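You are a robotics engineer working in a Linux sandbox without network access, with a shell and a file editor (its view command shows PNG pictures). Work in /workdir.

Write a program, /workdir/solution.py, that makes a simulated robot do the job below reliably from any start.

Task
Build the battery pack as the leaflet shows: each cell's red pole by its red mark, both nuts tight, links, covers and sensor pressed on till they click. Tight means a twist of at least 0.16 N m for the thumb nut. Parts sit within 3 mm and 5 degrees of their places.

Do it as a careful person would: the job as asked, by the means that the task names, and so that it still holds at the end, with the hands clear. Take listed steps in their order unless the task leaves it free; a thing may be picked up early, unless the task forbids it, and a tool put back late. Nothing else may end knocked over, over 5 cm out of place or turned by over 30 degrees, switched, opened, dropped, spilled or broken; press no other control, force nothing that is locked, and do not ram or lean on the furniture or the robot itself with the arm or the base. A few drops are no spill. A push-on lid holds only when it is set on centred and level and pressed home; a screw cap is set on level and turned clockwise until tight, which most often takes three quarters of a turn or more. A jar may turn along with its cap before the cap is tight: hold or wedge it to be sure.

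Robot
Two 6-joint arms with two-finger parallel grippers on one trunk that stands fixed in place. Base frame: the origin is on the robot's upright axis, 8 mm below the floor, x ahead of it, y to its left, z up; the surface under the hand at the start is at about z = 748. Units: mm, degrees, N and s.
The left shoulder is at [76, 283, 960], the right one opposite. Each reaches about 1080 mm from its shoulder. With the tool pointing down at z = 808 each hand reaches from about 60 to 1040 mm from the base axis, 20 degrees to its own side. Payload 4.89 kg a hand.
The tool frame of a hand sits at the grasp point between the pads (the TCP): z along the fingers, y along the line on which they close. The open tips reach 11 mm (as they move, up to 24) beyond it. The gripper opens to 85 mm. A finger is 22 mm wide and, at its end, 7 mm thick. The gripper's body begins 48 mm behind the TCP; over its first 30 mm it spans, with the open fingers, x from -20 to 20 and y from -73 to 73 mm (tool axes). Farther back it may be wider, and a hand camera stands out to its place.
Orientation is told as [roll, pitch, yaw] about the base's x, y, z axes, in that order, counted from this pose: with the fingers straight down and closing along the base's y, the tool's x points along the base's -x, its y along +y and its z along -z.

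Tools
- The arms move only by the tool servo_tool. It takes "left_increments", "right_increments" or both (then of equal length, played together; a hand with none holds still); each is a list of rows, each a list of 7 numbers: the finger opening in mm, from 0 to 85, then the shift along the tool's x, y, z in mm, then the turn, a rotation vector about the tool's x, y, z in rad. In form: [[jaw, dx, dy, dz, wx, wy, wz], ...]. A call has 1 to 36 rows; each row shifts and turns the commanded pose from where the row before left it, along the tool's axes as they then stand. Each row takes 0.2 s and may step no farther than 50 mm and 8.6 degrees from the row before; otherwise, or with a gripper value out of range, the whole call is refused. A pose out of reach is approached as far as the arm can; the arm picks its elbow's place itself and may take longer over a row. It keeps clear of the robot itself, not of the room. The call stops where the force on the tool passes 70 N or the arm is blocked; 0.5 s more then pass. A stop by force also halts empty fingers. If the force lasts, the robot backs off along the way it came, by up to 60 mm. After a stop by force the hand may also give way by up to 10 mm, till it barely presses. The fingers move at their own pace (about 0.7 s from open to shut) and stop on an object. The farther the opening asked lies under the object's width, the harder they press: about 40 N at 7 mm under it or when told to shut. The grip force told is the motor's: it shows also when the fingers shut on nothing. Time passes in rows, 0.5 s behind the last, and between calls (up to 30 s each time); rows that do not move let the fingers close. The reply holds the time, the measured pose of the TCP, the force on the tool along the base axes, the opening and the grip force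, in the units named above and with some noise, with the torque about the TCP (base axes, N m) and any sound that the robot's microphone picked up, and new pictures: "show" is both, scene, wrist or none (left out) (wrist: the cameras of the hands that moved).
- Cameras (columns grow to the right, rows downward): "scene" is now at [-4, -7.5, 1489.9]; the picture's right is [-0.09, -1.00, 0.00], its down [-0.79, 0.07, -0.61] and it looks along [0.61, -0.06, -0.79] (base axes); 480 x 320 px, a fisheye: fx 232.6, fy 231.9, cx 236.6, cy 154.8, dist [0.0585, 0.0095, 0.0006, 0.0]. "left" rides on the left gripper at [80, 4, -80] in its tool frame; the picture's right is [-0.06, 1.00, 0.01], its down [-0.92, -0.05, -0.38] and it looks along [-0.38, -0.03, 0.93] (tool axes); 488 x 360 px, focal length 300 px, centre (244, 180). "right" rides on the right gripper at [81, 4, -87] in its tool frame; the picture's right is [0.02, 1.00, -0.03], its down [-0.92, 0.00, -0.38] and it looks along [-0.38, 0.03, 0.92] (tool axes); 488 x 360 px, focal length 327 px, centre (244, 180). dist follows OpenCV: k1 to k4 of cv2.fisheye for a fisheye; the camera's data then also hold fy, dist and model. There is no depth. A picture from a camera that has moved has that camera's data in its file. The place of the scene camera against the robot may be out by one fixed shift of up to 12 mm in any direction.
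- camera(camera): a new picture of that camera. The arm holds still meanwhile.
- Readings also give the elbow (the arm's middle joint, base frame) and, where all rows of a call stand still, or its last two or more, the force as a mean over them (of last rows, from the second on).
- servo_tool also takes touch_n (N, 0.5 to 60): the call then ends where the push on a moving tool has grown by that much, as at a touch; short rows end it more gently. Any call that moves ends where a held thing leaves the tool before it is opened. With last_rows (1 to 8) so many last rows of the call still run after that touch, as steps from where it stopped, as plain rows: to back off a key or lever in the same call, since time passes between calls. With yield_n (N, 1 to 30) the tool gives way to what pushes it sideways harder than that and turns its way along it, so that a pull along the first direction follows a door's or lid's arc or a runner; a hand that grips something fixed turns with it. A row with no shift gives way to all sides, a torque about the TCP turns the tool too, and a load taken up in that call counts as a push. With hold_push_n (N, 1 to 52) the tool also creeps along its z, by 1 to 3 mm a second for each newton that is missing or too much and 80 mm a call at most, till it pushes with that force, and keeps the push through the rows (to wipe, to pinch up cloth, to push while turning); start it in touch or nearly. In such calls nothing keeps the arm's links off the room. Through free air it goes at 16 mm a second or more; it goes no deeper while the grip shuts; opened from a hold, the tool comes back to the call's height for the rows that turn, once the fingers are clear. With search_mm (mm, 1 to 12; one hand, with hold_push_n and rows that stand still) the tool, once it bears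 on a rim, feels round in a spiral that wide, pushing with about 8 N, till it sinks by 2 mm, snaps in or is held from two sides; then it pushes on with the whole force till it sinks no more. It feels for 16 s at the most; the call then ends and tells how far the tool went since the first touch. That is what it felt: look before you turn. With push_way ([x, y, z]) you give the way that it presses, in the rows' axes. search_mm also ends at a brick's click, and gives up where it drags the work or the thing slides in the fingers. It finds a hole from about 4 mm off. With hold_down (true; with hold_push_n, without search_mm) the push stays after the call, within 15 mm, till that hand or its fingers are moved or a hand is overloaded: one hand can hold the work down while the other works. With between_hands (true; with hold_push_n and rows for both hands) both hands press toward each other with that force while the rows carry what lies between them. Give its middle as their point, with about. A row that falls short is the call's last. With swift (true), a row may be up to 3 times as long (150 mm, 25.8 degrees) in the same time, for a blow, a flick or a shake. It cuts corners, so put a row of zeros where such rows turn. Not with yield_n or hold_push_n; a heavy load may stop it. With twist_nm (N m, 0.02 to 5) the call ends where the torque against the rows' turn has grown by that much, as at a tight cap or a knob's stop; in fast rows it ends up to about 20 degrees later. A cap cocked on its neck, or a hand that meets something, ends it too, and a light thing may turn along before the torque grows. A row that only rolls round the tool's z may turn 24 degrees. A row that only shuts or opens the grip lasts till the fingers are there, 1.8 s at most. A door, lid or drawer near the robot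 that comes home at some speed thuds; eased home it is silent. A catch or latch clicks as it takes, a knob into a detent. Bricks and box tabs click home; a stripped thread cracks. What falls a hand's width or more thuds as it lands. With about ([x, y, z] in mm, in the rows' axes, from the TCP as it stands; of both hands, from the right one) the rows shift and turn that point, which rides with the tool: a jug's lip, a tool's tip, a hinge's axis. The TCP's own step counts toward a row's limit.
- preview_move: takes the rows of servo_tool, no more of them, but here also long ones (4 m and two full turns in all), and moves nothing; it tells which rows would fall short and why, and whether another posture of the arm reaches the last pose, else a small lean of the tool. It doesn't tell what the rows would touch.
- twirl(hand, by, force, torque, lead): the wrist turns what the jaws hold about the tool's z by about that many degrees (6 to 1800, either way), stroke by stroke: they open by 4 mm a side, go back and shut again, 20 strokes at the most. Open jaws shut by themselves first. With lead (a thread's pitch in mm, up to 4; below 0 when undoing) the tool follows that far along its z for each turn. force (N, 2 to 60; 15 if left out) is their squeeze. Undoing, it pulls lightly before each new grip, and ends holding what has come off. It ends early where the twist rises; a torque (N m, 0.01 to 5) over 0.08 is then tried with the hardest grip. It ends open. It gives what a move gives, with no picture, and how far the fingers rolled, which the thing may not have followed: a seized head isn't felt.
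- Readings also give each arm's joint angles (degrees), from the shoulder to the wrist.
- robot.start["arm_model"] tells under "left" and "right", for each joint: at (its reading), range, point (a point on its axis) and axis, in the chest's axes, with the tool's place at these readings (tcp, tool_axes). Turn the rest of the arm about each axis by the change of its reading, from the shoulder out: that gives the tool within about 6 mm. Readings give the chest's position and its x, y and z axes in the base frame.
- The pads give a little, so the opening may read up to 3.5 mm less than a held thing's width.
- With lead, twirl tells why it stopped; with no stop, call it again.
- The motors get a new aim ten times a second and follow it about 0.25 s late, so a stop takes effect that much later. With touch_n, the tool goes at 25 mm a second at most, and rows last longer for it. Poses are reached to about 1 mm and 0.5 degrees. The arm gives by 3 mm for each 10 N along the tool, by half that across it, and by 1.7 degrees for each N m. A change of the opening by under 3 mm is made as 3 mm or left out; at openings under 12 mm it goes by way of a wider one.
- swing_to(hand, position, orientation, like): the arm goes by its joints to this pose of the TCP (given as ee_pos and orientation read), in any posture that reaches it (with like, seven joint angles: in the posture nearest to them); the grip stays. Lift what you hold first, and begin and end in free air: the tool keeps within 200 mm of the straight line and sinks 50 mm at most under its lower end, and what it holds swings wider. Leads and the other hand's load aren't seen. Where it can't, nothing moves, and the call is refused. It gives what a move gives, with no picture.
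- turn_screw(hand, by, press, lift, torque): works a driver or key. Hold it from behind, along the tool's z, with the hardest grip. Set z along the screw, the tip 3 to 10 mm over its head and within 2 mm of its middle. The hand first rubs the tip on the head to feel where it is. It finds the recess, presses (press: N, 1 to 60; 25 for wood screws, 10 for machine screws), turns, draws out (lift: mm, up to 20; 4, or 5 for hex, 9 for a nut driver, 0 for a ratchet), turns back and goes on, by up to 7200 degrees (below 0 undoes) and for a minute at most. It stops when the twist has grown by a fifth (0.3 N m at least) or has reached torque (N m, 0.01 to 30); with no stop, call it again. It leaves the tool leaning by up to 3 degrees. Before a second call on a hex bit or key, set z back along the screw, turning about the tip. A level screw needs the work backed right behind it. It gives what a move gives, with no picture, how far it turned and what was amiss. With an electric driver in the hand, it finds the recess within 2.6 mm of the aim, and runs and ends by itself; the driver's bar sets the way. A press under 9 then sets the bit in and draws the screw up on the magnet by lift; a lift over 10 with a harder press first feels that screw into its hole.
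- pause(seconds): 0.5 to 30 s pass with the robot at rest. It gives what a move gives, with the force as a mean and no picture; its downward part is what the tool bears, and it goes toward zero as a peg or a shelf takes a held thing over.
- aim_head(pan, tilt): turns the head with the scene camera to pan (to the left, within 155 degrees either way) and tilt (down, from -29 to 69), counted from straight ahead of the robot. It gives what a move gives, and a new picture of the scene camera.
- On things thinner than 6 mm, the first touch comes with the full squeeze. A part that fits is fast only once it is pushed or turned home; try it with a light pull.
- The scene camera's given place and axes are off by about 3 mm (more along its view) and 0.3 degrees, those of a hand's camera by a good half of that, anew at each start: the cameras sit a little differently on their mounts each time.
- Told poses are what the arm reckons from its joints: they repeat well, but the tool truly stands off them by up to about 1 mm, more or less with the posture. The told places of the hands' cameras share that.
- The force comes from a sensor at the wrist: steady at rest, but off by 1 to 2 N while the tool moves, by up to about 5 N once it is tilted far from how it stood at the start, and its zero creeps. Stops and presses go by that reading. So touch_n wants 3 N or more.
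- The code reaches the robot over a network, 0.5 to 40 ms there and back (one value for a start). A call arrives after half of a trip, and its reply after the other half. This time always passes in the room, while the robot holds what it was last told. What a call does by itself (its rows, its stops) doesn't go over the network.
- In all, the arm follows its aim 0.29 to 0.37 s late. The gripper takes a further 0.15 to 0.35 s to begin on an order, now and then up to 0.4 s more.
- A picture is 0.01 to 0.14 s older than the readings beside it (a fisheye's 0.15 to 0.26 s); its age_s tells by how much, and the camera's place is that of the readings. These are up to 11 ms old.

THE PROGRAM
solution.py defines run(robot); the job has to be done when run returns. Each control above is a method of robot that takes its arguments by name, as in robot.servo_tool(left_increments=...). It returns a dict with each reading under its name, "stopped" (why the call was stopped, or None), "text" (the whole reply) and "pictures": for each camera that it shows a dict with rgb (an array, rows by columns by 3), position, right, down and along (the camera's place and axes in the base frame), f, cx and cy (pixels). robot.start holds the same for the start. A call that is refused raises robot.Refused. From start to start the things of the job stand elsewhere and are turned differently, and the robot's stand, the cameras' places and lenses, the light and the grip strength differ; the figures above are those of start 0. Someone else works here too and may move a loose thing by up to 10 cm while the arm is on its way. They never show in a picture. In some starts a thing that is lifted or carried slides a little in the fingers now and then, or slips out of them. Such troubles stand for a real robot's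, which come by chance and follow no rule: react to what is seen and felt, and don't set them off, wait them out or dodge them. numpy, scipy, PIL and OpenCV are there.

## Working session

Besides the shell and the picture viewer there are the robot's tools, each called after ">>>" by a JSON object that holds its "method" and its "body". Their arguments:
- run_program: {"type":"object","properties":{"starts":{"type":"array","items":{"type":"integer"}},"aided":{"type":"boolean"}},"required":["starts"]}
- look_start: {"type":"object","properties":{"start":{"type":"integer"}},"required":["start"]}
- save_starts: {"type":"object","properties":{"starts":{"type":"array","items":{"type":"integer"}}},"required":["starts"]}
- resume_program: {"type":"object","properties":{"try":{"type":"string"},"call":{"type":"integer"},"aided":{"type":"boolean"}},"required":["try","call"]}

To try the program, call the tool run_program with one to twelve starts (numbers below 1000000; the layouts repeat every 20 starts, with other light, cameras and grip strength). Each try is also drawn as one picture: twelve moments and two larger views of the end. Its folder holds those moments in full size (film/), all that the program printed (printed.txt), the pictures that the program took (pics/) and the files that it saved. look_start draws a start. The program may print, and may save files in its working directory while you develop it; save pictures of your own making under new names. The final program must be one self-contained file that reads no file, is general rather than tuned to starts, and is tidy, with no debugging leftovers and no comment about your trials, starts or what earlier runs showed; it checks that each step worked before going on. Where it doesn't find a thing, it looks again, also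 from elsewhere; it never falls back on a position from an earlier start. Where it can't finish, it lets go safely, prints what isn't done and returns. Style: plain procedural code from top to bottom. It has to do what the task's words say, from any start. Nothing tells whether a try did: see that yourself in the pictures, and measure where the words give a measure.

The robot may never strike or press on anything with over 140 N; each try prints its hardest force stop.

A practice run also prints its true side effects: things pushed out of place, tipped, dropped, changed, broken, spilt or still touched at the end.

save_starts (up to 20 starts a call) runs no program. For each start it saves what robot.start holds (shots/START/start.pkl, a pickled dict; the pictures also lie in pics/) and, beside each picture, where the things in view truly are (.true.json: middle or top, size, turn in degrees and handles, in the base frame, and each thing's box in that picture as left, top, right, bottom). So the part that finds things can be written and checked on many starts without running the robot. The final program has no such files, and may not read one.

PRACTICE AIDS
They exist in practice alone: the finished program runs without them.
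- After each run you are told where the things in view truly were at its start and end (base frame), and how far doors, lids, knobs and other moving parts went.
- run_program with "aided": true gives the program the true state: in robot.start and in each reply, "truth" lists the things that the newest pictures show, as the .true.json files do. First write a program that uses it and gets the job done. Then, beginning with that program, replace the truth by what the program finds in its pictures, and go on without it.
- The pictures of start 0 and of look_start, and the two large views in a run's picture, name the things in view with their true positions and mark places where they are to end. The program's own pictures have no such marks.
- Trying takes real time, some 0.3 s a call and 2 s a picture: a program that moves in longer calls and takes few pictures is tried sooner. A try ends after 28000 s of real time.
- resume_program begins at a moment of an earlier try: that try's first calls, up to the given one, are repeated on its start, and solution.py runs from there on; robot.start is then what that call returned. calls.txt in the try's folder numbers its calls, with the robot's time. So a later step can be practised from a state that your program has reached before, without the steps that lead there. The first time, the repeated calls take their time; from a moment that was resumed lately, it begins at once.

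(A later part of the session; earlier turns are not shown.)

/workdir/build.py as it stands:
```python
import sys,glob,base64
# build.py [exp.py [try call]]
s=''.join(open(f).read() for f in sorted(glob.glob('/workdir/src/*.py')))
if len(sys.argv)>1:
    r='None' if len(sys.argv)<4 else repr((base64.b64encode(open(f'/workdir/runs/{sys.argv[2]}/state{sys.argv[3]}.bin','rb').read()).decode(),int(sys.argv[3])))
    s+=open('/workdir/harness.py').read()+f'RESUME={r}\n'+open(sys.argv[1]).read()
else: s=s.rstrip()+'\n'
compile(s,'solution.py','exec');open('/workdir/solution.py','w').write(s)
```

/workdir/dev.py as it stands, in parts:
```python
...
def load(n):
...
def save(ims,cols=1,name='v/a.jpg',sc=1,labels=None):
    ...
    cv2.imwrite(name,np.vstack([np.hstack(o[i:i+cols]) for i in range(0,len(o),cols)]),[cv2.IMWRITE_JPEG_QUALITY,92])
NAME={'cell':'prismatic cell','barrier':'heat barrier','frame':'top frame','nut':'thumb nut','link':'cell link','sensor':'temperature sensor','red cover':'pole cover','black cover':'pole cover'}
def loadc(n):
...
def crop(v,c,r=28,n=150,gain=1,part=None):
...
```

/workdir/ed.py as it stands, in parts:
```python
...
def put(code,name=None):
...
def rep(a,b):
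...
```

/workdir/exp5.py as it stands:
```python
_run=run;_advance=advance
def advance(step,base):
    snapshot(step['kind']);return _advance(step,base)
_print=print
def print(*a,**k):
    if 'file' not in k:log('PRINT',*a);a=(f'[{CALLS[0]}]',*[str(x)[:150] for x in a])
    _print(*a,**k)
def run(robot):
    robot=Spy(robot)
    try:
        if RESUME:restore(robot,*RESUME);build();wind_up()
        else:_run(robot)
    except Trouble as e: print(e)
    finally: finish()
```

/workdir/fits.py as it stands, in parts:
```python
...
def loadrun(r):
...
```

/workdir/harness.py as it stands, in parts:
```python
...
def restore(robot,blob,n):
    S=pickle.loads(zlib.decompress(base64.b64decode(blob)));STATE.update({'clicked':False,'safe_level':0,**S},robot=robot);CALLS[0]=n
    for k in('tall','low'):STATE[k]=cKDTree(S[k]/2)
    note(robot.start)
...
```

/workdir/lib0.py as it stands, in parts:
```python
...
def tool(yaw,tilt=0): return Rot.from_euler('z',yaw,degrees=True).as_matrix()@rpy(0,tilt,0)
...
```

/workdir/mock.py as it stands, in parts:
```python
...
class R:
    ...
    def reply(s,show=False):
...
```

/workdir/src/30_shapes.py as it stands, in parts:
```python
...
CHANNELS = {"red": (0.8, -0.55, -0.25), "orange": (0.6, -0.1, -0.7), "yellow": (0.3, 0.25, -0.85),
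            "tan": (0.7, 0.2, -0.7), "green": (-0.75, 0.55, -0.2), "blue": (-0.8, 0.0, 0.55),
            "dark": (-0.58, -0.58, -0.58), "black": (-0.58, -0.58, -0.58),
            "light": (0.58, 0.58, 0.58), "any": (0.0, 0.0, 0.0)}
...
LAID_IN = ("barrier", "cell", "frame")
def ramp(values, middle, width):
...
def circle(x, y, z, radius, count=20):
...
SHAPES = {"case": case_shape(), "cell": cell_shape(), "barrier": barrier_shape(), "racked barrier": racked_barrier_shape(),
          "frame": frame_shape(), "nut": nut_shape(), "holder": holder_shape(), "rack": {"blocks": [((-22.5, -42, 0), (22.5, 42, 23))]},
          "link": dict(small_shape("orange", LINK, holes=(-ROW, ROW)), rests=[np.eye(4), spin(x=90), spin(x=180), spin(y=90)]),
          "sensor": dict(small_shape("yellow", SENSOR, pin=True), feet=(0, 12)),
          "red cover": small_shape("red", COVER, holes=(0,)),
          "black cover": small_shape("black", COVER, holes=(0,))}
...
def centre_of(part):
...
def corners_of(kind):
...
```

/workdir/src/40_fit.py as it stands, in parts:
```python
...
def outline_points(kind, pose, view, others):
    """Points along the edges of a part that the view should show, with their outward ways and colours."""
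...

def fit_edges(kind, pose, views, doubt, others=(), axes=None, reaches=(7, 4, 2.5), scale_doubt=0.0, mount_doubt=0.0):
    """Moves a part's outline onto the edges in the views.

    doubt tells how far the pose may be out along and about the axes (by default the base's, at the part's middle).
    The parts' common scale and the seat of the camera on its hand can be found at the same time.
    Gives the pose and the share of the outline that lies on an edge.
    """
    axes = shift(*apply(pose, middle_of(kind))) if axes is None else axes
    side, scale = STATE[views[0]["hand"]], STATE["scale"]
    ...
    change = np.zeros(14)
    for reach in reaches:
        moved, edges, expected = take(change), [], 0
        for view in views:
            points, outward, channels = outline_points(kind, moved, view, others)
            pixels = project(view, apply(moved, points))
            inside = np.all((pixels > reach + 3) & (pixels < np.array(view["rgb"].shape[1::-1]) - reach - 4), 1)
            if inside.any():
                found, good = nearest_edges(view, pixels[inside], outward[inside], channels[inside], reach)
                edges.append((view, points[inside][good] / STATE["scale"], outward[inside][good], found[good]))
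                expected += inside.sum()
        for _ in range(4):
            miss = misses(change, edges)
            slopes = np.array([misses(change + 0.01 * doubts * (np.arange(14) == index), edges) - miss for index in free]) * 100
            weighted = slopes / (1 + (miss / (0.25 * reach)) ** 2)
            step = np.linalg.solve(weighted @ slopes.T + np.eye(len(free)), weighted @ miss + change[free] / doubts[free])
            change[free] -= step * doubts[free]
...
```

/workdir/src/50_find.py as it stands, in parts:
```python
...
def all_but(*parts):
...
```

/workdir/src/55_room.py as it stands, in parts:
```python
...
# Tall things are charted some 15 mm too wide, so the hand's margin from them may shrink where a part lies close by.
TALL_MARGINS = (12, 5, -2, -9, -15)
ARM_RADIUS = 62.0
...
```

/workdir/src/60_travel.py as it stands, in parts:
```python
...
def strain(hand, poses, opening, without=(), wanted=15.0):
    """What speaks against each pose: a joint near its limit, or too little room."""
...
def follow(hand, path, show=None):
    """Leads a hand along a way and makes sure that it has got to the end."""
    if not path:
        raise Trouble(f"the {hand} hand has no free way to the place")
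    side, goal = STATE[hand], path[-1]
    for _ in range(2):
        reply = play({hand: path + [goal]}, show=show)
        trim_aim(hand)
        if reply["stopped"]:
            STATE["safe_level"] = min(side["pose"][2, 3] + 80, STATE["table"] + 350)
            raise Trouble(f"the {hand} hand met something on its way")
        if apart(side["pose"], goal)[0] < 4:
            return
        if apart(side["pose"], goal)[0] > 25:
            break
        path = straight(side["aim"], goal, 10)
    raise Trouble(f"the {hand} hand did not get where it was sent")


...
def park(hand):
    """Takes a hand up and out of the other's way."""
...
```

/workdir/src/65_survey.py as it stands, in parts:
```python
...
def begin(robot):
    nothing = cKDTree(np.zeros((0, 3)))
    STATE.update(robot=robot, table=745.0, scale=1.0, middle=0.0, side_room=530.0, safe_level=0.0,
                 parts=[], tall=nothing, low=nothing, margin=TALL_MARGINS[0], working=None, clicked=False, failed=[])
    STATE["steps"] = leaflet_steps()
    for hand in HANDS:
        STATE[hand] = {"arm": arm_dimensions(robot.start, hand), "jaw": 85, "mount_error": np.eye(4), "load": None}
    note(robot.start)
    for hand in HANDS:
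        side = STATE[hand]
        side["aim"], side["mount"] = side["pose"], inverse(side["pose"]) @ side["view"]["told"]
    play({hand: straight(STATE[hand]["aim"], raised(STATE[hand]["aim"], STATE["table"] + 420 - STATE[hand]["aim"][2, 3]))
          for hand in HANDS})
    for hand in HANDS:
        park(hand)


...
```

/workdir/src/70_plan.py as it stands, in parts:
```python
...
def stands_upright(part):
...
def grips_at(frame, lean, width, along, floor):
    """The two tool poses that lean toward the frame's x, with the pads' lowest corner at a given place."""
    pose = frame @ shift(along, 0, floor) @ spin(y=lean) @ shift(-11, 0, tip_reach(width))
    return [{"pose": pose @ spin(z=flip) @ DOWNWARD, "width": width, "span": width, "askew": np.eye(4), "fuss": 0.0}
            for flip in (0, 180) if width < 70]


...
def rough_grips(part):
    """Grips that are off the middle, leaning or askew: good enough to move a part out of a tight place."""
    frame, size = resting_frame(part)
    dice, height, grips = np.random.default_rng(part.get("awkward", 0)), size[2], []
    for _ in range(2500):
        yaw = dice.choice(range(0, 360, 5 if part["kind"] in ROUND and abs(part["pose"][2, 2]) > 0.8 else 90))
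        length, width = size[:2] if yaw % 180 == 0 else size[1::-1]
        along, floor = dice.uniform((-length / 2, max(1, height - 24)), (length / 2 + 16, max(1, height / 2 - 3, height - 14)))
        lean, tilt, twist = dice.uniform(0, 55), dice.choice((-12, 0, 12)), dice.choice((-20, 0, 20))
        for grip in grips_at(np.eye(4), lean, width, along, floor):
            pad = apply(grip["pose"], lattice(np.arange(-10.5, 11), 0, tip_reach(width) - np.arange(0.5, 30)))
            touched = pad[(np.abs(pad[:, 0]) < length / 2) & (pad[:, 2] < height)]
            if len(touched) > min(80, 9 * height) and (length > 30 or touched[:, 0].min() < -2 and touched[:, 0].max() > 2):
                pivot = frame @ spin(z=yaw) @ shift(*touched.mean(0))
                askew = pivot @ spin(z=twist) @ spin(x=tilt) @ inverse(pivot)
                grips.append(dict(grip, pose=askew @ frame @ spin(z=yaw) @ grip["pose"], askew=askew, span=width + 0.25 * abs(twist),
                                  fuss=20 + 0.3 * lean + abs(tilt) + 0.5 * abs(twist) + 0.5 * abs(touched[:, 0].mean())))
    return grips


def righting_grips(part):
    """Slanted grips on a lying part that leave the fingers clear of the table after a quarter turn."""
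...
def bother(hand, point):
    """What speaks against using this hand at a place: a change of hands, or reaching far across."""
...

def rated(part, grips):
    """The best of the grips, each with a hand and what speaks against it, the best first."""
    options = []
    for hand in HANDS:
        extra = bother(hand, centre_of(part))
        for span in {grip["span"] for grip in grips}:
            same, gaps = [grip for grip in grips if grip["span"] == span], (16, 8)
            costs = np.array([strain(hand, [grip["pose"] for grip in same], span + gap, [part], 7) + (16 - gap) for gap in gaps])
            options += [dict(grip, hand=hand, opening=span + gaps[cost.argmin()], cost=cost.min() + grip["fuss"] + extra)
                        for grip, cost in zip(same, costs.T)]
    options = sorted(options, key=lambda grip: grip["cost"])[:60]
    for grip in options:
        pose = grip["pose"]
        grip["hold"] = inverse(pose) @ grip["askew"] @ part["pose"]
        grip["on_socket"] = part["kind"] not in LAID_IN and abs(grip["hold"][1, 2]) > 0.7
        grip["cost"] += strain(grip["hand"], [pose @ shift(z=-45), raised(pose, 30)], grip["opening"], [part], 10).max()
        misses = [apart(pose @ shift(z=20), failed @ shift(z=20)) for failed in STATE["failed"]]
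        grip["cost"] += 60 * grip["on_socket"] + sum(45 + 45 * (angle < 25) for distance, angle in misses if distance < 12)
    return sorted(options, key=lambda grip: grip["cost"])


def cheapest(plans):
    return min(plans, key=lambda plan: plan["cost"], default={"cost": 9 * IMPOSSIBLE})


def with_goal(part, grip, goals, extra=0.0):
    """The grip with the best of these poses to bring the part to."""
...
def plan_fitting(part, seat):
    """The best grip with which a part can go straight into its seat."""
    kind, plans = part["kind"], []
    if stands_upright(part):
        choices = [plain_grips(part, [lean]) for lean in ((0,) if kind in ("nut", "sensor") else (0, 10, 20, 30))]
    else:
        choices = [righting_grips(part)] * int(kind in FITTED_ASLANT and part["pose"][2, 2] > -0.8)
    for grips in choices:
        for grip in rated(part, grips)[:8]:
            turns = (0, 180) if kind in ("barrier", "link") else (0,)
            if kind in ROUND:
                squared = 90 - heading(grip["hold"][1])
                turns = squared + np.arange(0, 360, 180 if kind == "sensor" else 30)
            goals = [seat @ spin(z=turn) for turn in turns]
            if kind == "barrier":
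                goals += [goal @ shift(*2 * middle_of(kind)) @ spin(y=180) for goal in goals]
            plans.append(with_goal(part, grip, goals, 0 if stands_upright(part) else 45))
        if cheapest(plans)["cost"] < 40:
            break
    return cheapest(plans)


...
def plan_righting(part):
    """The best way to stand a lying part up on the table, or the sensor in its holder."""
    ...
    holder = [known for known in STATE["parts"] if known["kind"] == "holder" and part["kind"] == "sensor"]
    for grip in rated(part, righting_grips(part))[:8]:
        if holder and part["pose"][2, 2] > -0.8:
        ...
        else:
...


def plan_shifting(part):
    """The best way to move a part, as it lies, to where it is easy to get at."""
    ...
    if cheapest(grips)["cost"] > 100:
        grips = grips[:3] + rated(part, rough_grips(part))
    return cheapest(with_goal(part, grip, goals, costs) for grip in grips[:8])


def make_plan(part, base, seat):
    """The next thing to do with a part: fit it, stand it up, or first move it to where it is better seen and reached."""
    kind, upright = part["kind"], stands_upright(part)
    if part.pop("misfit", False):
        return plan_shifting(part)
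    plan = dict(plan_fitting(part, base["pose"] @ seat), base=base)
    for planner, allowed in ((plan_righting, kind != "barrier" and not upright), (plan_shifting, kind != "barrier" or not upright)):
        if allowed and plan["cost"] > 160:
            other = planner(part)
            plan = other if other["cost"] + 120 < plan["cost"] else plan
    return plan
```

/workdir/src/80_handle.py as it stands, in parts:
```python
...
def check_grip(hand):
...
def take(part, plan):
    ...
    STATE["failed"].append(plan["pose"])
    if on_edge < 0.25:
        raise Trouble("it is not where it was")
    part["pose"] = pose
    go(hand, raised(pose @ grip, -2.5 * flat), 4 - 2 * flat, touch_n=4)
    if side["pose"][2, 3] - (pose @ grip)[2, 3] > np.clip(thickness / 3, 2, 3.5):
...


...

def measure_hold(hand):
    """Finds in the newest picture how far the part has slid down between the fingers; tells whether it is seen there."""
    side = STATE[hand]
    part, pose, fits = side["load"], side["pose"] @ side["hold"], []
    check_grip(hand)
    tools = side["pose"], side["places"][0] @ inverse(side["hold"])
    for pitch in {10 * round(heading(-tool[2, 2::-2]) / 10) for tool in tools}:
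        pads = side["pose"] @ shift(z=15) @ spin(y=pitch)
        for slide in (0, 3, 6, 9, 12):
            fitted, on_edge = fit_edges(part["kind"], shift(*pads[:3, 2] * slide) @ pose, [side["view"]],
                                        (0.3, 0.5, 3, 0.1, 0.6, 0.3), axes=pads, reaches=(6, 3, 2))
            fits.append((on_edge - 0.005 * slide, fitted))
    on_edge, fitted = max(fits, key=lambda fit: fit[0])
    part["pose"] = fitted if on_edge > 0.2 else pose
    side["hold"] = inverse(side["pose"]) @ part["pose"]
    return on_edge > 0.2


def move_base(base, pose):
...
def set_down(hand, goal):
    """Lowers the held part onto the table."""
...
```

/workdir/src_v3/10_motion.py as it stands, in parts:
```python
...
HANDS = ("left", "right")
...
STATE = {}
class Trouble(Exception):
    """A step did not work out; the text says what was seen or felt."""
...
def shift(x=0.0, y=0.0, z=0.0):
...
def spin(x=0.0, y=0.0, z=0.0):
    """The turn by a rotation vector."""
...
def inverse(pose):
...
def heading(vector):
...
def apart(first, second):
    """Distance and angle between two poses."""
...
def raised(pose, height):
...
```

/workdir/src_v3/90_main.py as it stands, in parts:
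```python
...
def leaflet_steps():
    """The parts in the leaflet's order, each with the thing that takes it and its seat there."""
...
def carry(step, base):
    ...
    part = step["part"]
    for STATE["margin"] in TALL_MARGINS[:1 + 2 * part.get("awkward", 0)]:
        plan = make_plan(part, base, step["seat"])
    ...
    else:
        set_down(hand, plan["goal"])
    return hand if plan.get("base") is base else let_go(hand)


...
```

```bash
cd /workdir && export OMP_NUM_THREADS=1 OPENBLAS_NUM_THREADS=1 && cat > holds.py <<'E'
"collects the hold fits of runs into holds.pkl"
from fits import *
import glob,os
H=pickle.load(open('holds.pkl','rb')) if os.path.exists('holds.pkl') else []
done={h['run'] for h in H}
for d in sorted(glob.glob('runs/*/data.pkl')):
    r=d.split('/')[1]
    if r<'028' or r in done:continue
    V,F,T=loadrun(r)
    for f in F:
        if f['who']=='hold':
            v=V[f['views'][0]];h=v['hand']
            t=[g for g in F if g['who']=='take' and g['n']<f['n']]
            if t:H.append(dict(f,run=r,view=v,scale=STATE['scale'],side={k:x for k,x in STATE[h].items() if k in('mount_error','table_colour','mount','arm')},place=t[-1]['pose']))
pickle.dump(H,open('holds.pkl','wb'));print(len(H))
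E
python holds.py; cat > t20.py <<'E'
from dev import *
H=pickle.load(open('holds.pkl','rb'));ims=[];L=[]
for h in H:
    mv=np.linalg.norm((h['pose']-h['before'])[:3,3])
    if mv>3 or h['q']<0.5:
        STATE.update(scale=h['scale']);STATE[h['view']['hand']]=h['side'];v=h['view']
        ims.append(crop(v,centre_of(h),np.linalg.norm(np.ptp(corners_of(h['kind']),axis=0))*.5+8,250,min(2,230/np.percentile(v['rgb'],97)),h));L.append(f"{h['run'].replace('_start','/')}:{h['n']} {h['q']:.2f} {mv:.1f}")
print(len(ims));save(ims[:30],6,labels=L[:30])
E
python t20.py; grep -n "def crop" -A22 dev.py
```

```text
396
23
43:def crop(v,c,r=28,n=150,gain=1,part=None):
44-    u=project(v,c);d=np.linalg.norm(camera_pose(v)[:3,3]-c);k=n/2/(r*v['f']/d)
45-    M=np.array([[k,0,n/2-k*u[0]],[0,k,n/2-k*u[1]]]);im=cv2.warpAffine(v['rgb'],M,(n,n),flags=cv2.INTER_CUBIC);im=np.clip(im*float(gain),0,255).astype(np.uint8)
46-    if part:
47-        P=outline_points(part['kind'],part['pose'],v,[])[0]
48-        for q in project(v,apply(part['pose'],P))@M[:,:2].T+M[:,2]:
49-            if 0<=q[0]<n-1 and 0<=q[1]<n-1:im[int(round(q[1])),int(round(q[0]))]=(0,255,255)
50-    return im
51-def roommap(T=()):
52-    b=np.zeros((317,567,3),np.uint8)
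53-    for key in('low','tall'):
54-        p=STATE[key].data;p=p[np.argsort(p[:,2])];ij=((p[:,:2]-WORK_AREA[0])/3).round().astype(int)
55-        col=cv2.applyColorMap(((p[:,2:]-STATE['table'])/340*255).astype(np.uint8),cv2.COLORMAP_JET)[:,0,::-1]
56-        for q,c in zip(ij,col):cv2.circle(b,(int(q[1]),int(q[0])),2*(key=='tall'),c.tolist() if key=='tall' else (90,90,90),-1)
57-    for p in STATE['parts']:cv2.polylines(b,[cv2.convexHull(((apply(p['pose'],corners_of(p['kind']))[:,:2]-WORK_AREA[0])/3)[:,::-1].astype(np.int32))],True,(255,0,255))
58-    for t in T:
59-        if t['size'][2]>120:cv2.polylines(b,[((cv2.boxPoints((t['centre'][:2],t['size'][:2],t['yaw']))-WORK_AREA[0])/3)[:,::-1].astype(np.int32)],True,(255,255,255))
60-    return b[::-1,::-1]
```

View /workdir/v/a.jpg

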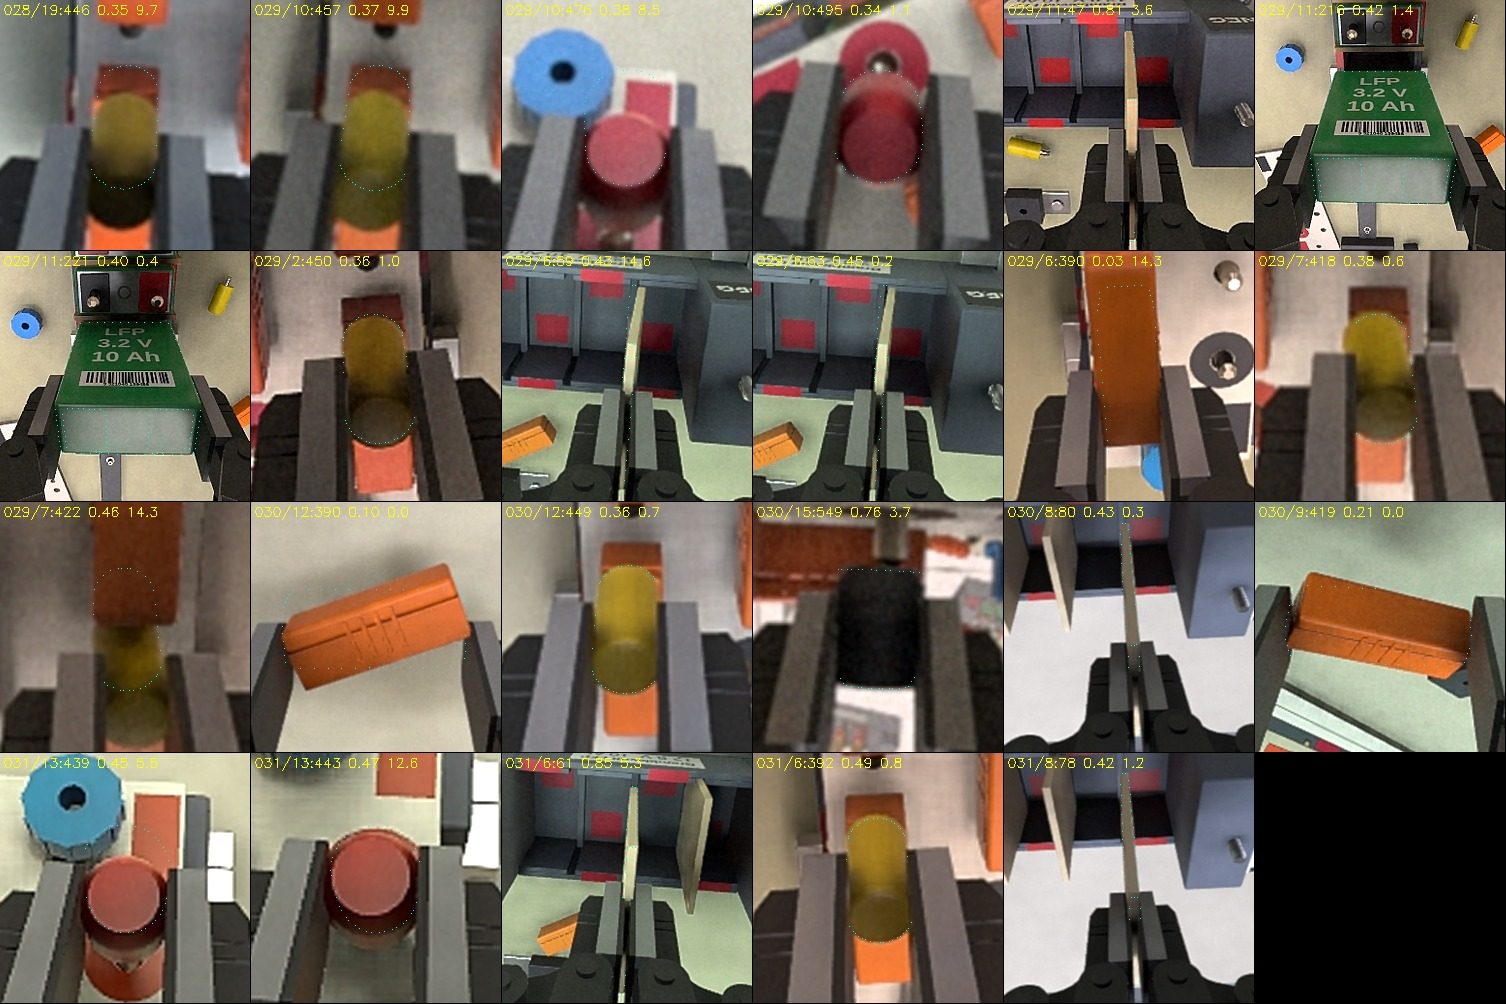

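```bash
cd /workdir && export OMP_NUM_THREADS=1 OPENBLAS_NUM_THREADS=1 && cat > t21.py <<'E'
from dev import *
import dev,collections,copy
H=pickle.load(open('holds.pkl','rb'))
C0=dict(CHANNELS);M0={k:list(SHAPES[k]['marks']) for k in('sensor','red cover','black cover')}
def trial(h):
    v=h['view'];STATE.update(scale=h['scale']);STATE[v['hand']]=dict(h['side']);pose=h['before'];k=h['kind'];T=v['tool'];hold=inverse(T)@pose
    p0,q0=fit_edges(k,pose,[v],(0.5,0.5,0.7,0.1,0.6,0.3),axes=T@shift(z=15),reaches=(4,3,2));fits=[]
    for pitch in {10*round(heading(-t[2,2::-2])/10) for t in (T,h['place']@inverse(hold))}:
        pads=T@shift(z=15)@spin(y=pitch)
        for s in(0,3,6,9,12):
            p,q=fit_edges(k,shift(*pads[:3,2]*s)@pose,[v],(0.3,0.5,3,0.1,0.6,0.3),axes=pads,reaches=(6,3,2));fits.append((q,np.linalg.norm(centre_of({'kind':k,'pose':p})-centre_of({'kind':k,'pose':pose}))))
    near=max([f[0] for f in fits if f[1]<3]+[0]);far=max([f for f in fits if f[1]>=3]+[(0,0)])
    return q0,near,far[0],far[1]
for var in sys.argv[1:]:
    CHANNELS.update(C0)
    for k in M0:SHAPES[k]['marks']=list(M0[k])
    if 'a' in var:
        for c in('red','yellow'):CHANNELS[c]=(0,0,0)
    if 't' in var:
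        SHAPES['sensor']['marks'].append((circle(0,0,23.3,5.1,12),'any'))
        for k in('red cover','black cover'):SHAPES[k]['marks'].append((circle(0,0,19.7,5.8,12),'any'))
    print('==',var)
    for k in('sensor','red cover','black cover'):
        hs=[h for h in H if h['kind']==k];R=np.array([trial(h) for h in hs]);m=np.maximum(R[:,0],R[:,1])-R[:,2];o=np.argsort(m)[:5]
        print(k,'q0',np.percentile(R[:,0],[0,10,50]).round(2),'near',np.percentile(R[:,1],[0,10,50]).round(2),'worst margins',[f"{hs[i]['run'].replace('_start','/')}:{hs[i]['n']} {m[i]:.2f}" for i in o])
E
(python t21.py - a > /tmp/o1 & python t21.py t at > /tmp/o2; wait); cat /tmp/o1 /tmp/o2
```

```text
== -
sensor q0 [0.13 0.44 0.82] near [0.   0.38 0.83] worst margins ['029/7:422 -0.30', '028/19:446 -0.13', '029/10:457 -0.09', '029/7:418 -0.00', '030/9:463 0.01']
red cover q0 [0.28 0.34 0.82] near [0.28 0.36 0.85] worst margins ['029/10:476 -0.14', '031/13:439 -0.10', '031/13:443 -0.08', '029/7:445 -0.03', '030/2:501 0.01']
black cover q0 [0.12 0.6  0.7 ] near [0.56 0.62 0.74] worst margins ['030/15:549 -0.02', '030/15:511 -0.00', '030/15:546 -0.00', '029/7:477 0.00', '030/15:467 0.00']
== a
sensor q0 [0.65 0.74 0.86] near [0.64 0.75 0.86] worst margins ['029/7:398 0.00', '031/13:395 0.03', '030/9:463 0.12', '031/13:392 0.16', '029/7:418 0.20']
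red cover q0 [0.49 0.59 0.8 ] near [0.46 0.58 0.82] worst margins ['030/2:501 -0.12', '031/13:443 -0.10', '029/10:476 -0.06', '029/7:445 0.00', '028/19:475 0.02']
black cover q0 [0.12 0.6  0.7 ] near [0.56 0.62 0.74] worst margins ['030/15:549 -0.02', '030/15:511 -0.00', '030/15:546 -0.00', '029/7:477 0.00', '030/15:467 0.00']
== t
sensor q0 [0.27 0.53 0.73] near [0.28 0.54 0.73] worst margins ['029/7:422 -0.15', '029/10:457 -0.05', '028/19:446 0.00', '030/9:463 0.01', '029/7:398 0.06']
red cover q0 [0.28 0.47 0.8 ] near [0.28 0.47 0.83] worst margins ['031/13:443 -0.07', '029/7:445 -0.03', '030/2:501 0.01', '028/19:470 0.02', '031/13:439 0.03']
black cover q0 [0.12 0.6  0.68] near [0.5  0.61 0.74] worst margins ['030/15:549 -0.02', '030/15:511 -0.00', '030/15:546 -0.00', '029/7:477 0.00', '030/15:467 0.00']
== at
sensor q0 [0.6  0.65 0.77] near [0.61 0.65 0.77] worst margins ['031/13:395 0.03', '030/9:463 0.04', '029/7:398 0.13', '031/5:431 0.16', '031/13:392 0.16']
red cover q0 [0.31 0.59 0.82] near [0.33 0.56 0.82] worst margins ['030/2:501 -0.12', '031/13:443 -0.08', '031/13:439 -0.02', '029/7:445 0.00', '028/19:475 0.02']
black cover q0 [0.12 0.6  0.68] near [0.5  0.61 0.74] worst margins ['030/15:549 -0.02', '030/15:511 -0.00', '030/15:546 -0.00', '029/7:477 0.00', '030/15:467 0.00']
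```

```bash
cd /workdir && export OMP_NUM_THREADS=1 OPENBLAS_NUM_THREADS=1 && cp -r src src_v4 && python - <<'E'
from ed import *
rep('reaches=(7, 4, 2.5), scale_doubt=0.0, mount_doubt=0.0):','reaches=(7, 4, 2.5), scale_doubt=0.0, mount_doubt=0.0, coloured=True):')
rep('outward[inside], channels[inside], reach)','outward[inside], channels[inside] * coloured, reach)')
put('''def measure_hold(hand):
    """Finds in the newest picture how far the part has slid down between the fingers; tells whether it is seen there."""
    side = STATE[hand]
    part, pose, fits = side["load"], side["pose"] @ side["hold"], []
    check_grip(hand)
    tools = side["pose"], side["places"][0] @ inverse(side["hold"])
    stands_out = part["kind"] not in ("sensor", "red cover")
    for pitch in {10 * round(heading(-tool[2, 2::-2]) / 10) for tool in tools}:
        pads = side["pose"] @ shift(z=15) @ spin(y=pitch)
        for slide, doubt in ((0, 0.7), (0, 3), (3, 3), (6, 3), (9, 3), (12, 3)):
            fitted, on_edge = fit_edges(part["kind"], shift(*pads[:3, 2] * slide) @ pose, [side["view"]],
                                        (0.4, 0.5, doubt, 0.1, 0.6, 0.3), axes=pads, reaches=(3 + doubt, 3, 2), coloured=stands_out)
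            fits.append((on_edge - 0.16 * ramp(apart(fitted, pose)[0], 3, 3), fitted))
    on_edge, fitted = max(fits, key=lambda fit: fit[0])
    part["pose"] = fitted if on_edge > 0.2 else pose
    side["hold"] = inverse(side["pose"]) @ part["pose"]
    return on_edge > 0.2
''')
# 1 parking at the start
rep('middle=0.0, side_room=530.0,','middle=0.0, side_room=1000.0,')
rep('''    for hand in HANDS:
        park(hand)


def survey''','''    for hand in HANDS:
        park(hand)
    STATE["side_room"] = 530.0


def survey''')
# 2 jaw range
rep('if width < 70]','if width < 66]')
# 4 drop on the way
rep('''        if reply["stopped"]:
            STATE["safe_level"]''','''        if "left the tool" in str(reply["stopped"]):
            raise Trouble("it has slipped out of the fingers")
        if reply["stopped"]:
            STATE["safe_level"]''')
# hidden at the last look
rep('''    if on_edge < 0.25:
        raise Trouble("it is not where it was")
    part["pose"] = pose
''','''    if len(outline_points(kind, part["pose"], side["view"], all_but(part))[0]) < 10:
        pose = part["pose"]
    elif on_edge < 0.25:
        raise Trouble("it is not where it was")
    part["pose"] = pose
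''')
put('''def rated(part, grips):
    """For each hand the best few of the grips, with what speaks against each."""
    best = []
    for hand in HANDS:
        options, extra = [], bother(hand, centre_of(part))
        for span in {grip["span"] for grip in grips}:
            same, gaps = [grip for grip in grips if grip["span"] == span], (min(16, 85 - span), 8)
            costs = np.array([strain(hand, [grip["pose"] for grip in same], span + gap, [part], 7) + (16 - gap) for gap in gaps])
            options += [dict(grip, hand=hand, opening=span + gaps[cost.argmin()], cost=cost.min() + grip["fuss"] + extra)
                        for grip, cost in zip(same, costs.T)]
        options = cheap_ones(options, 40)
        for grip in options:
            pose = grip["pose"]
            grip["hold"] = inverse(pose) @ grip["askew"] @ part["pose"]
            grip["on_socket"] = part["kind"] not in LAID_IN and abs(grip["hold"][1, 2]) > 0.7
            grip["cost"] += strain(hand, [pose @ shift(z=-45), raised(pose, 30)], grip["opening"], [part], 10).max()
            misses = [apart(pose @ shift(z=20), failed @ shift(z=20)) for failed in STATE["failed"]]
            grip["cost"] += 60 * grip["on_socket"] + sum(45 + 45 * (angle < 25) for distance, angle in misses if distance < 12)
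        best += cheap_ones(options, 8)
    return best


def cheap_ones(plans, count):
    return sorted(plans, key=lambda plan: plan["cost"])[:count]
''','rated')
rep('for grip in rated(part, grips)[:8]:','for grip in rated(part, grips):')
rep('for grip in rated(part, righting_grips(part))[:8]:','for grip in cheap_ones(rated(part, righting_grips(part)), 10):')
rep('''        grips = grips[:3] + rated(part, rough_grips(part))
    return cheapest(with_goal(part, grip, goals, costs) for grip in grips[:8])''','''        grips += rated(part, rough_grips(part))
    return cheapest(with_goal(part, grip, goals, costs) for grip in cheap_ones(grips, 10))''')
rep('''    dice, height, grips = np.random.default_rng(part.get("awkward", 0)), size[2], []''','''    dice, height, grips = STATE["dice"], size[2], []''')
rep('''    STATE["steps"] = leaflet_steps()
    for hand in HANDS:
        STATE[hand] =''','''    STATE.update(steps=leaflet_steps(), dice=np.random.default_rng(0))
    for hand in HANDS:
        STATE[hand] =''')
rep('TALL_MARGINS = (12, 5, -2, -9, -15)','TALL_MARGINS = (12, 9, 6, 3, 0, -3, -6, -8, -10, -12, -13, -14, -15)')
rep('TALL_MARGINS[:1 + 2 * part.get("awkward", 0)]','TALL_MARGINS[:1 + 6 * part.get("awkward", 0)]')
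put('''def make_plan(part, base, seat):
    """The next thing to do with a part: fit it, stand it up, or first move it to where it is better seen and reached."""
    kind, upright = part["kind"], stands_upright(part)
    if part.pop("misfit", False):
        return plan_shifting(part)
    plan = dict(plan_fitting(part, base["pose"] @ seat), base=base)
    for planner, allowed in ((plan_righting, kind != "barrier" and not upright),
                             (plan_shifting, kind not in ("barrier", "sensor") or not upright)):
        if allowed and plan["cost"] > 160:
            other = planner(part)
            detour = 120 + min(700, 250 * part.get("moves", 0)) * (planner is plan_shifting)
            plan = other if other["cost"] + detour < plan["cost"] else plan
    return plan
''')
rep('''        set_down(hand, plan["goal"])
    return hand''','''        set_down(hand, plan["goal"])
        part["moves"] = part.get("moves", 0) + 1
    return hand''')
E
ls runs/031_start8/*.bin | tail -8; ls runs/031_start4/*.bin | tail -14 | head -4;  ls runs/031_start3/*.bin | tail -14 | head -4
```

```text
runs/031_start8/state55.bin
runs/031_start8/state561.bin
runs/031_start8/state574.bin
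runs/031_start8/state587.bin
runs/031_start8/state600.bin
runs/031_start8/state613.bin
runs/031_start8/state68.bin
runs/031_start8/state82.bin
runs/031_start4/state125.bin
runs/031_start4/state129.bin
runs/031_start4/state133.bin
runs/031_start4/state137.bin
runs/031_start3/state471.bin
runs/031_start3/state475.bin
runs/031_start3/state479.bin
runs/031_start3/state483.bin
```

```bash
cd /workdir && export OMP_NUM_THREADS=1 OPENBLAS_NUM_THREADS=1 && sed -i "s/{'clicked':False,'safe_level':0,/{'clicked':False,'safe_level':0,'dice':np.random.default_rng(0),/" harness.py && grep "snapshot sensor" runs/031_start8/log.txt | head -3; (time python mock.py 031_start4 122) 2>&1 | tail -12 | cut -c1-900 & (time python mock.py 031_start3 471) 2>&1 | tail -22 | cut -c1-900; wait
```

```text
[432] === snapshot sensor
[458] === snapshot sensor
[470] === snapshot sensor
  File "<string>", line 12, in call
  File "/workdir/mock.py", line 23, in servo_tool
    assert G['posture'](h,s.p[h])['slack']>-8,G['posture'](h,s.p[h])
           ^^^^^^^^^^^^^^^^^^^^^^^^^^^^^^^^^^
AssertionError: {'joints': array([[ 476.06, -361.73, 1023.7 ],
       [ 863.73, -307.37, 1082.84],
       [ 845.11, -174.58, 1082.84],
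       [ 916.09, -164.63, 1013.09]]), 'roll': 9.451485876346839, 'slack': np.float64(-8.89684375972331)}

real	0m12.160s
user	0m12.052s
sys	0m0.044s
sensor right 45 fuss 0 2122 holder;sensor right 45 fuss 0 2122 holder;sensor right 45 fuss 0 2122 holder;sensor right 45 fuss 0 2122 holder;sensor right 45 fuss 0 2122 holder;sensor right 45 fuss 0 2122 holder;sensor right 45 fuss 0 2122 holder;sensor right 45 fuss 0 2122 holder;sensor right 45 fuss 0 2122 holder;sensor right 45 fuss 0 2122 holder;sensor right 45 fuss 0 2122 holder;sensor right 45 fuss 0 2122 holder;sensor right 45 fuss 0 2122 holder;sensor right 45 fuss 0 2122 holder;sensor right 45 fuss 0 2122 holder;sensor right 45 fuss 0 2122 holder;sensor right 45 fuss 0 2122 holder;sensor left 13 fuss 45 1177 table;sensor right 45 fuss 0 2122 holder;sensor right 14 fuss 45 140 table;sensor right 45 fuss 0 17 holder;sensor right 0 fuss 0 1 frame;red cover right 10 fuss 10 21 table;red cover right 34 fuss 0 53 frame;black cover right 10 fuss 10 19 table;black cover right 34 fuss 0 51
[8]   TIGHTWAY right room 14 -17 -17 [620.64 160.91 795.45]
[13]   TIGHTWAY right room -19 -19 30 [616.15 166.83 795.36]
sensor: no hand gets at it
calls [120]

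real	1m4.810s
user	1m4.580s
sys	0m0.132s
```

```bash
cd /workdir && export OMP_NUM_THREADS=1 OPENBLAS_NUM_THREADS=1 && (python mock.py 031_start4 122 2>&1 | grep "line\|Error" | cut -c1-100; D=$(ls -td /tmp/m[0-9]* | head -1); grep " plan" $D/log.txt | cut -c1-120; tail -3 $D/log.txt | cut -c1-200); python mock.py 031_start8 458 2>&1 | tail | cut -c1-600
```

```text
  File "/workdir/mock.py", line 35, in <module>
  File "src", line 1843, in build
  File "src", line 1804, in advance
  File "src", line 1627, in let_go
  File "src", line 1423, in go
  File "src", line 168, in play
  File "<string>", line 12, in call
  File "/workdir/mock.py", line 23, in servo_tool
AssertionError: {'joints': array([[ 476.06, -361.73, 1023.7 ],
[3]   plan cell left lean 11 fuss 10 cost 15 table [564.73 -58.44 754.64]
[16]   plan cell left lean 34 fuss 0 cost 6 table [540.   -33.71 742.16]
[29]   plan cell left lean 0 fuss 0 cost 6 case [688.93 -68.71 746.57]
[44]   plan cell left lean 0 fuss 0 cost 2 case [ 683.48 -128.31  746.57]
[59]   plan cell left lean 0 fuss 0 cost 2 case [686.2  -98.51 746.57]
[76]   plan cell left lean 10 fuss 10 cost 49 case [ 680.76 -158.11  746.57]
[94]   plan frame right lean 0 fuss 0 cost 1 case [ 684.84 -113.41  816.71]
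[109]   plan nut right lean 0 fuss 0 cost 2 frame [691.74 -38.01 822.53]
[147]   plan nut right lean 0 fuss 0 cost 0 frame [ 677.95 -188.81  822.53]
[185]   plan link right lean 39 fuss 0 cost 17 table [ 536.02 -146.82  748.69]
[199]   plan link right lean 39 fuss 0 cost 10 table [ 540.   -153.71  742.16]
[215]   plan link right lean 0 fuss 0 cost 2 frame [702.47 -84.97 822.53]
[232]   plan link right lean 51 fuss 0 cost 15 table [ 540.   -145.75  748.69]
[247]   plan link right lean 45 fuss 0 cost 78 frame [ 697.02 -144.57  822.53]
[260] advance>bear_down r 12 {'touch_n': 14} t=None [714.7, -146.2, 830.2] F None T [0, 0, 0] w 42.88566842569708 None  
[261] advance>bear_down r 19 {'touch_n': 28} t=None [714.7, -146.2, 810.8] F None T [0, 0, 0] w 42.88566842569708 None  
[262] let_go>set_jaws r 2  t=None [714.7, -146.2, 810.8] F None T [0, 0, 0] w 50.88566842569708 None  
sensor left 1 fuss 0 10 frame;red cover left 51 fuss 0 95 frame;black cover left 0 fuss 0 31 frame;
calls [54]
```

```bash
cd /workdir && sed -i "s/\['slack'\]>-8/['slack']>-25/" mock.py && python build.py exp5.py
```

```text
(no output)
```

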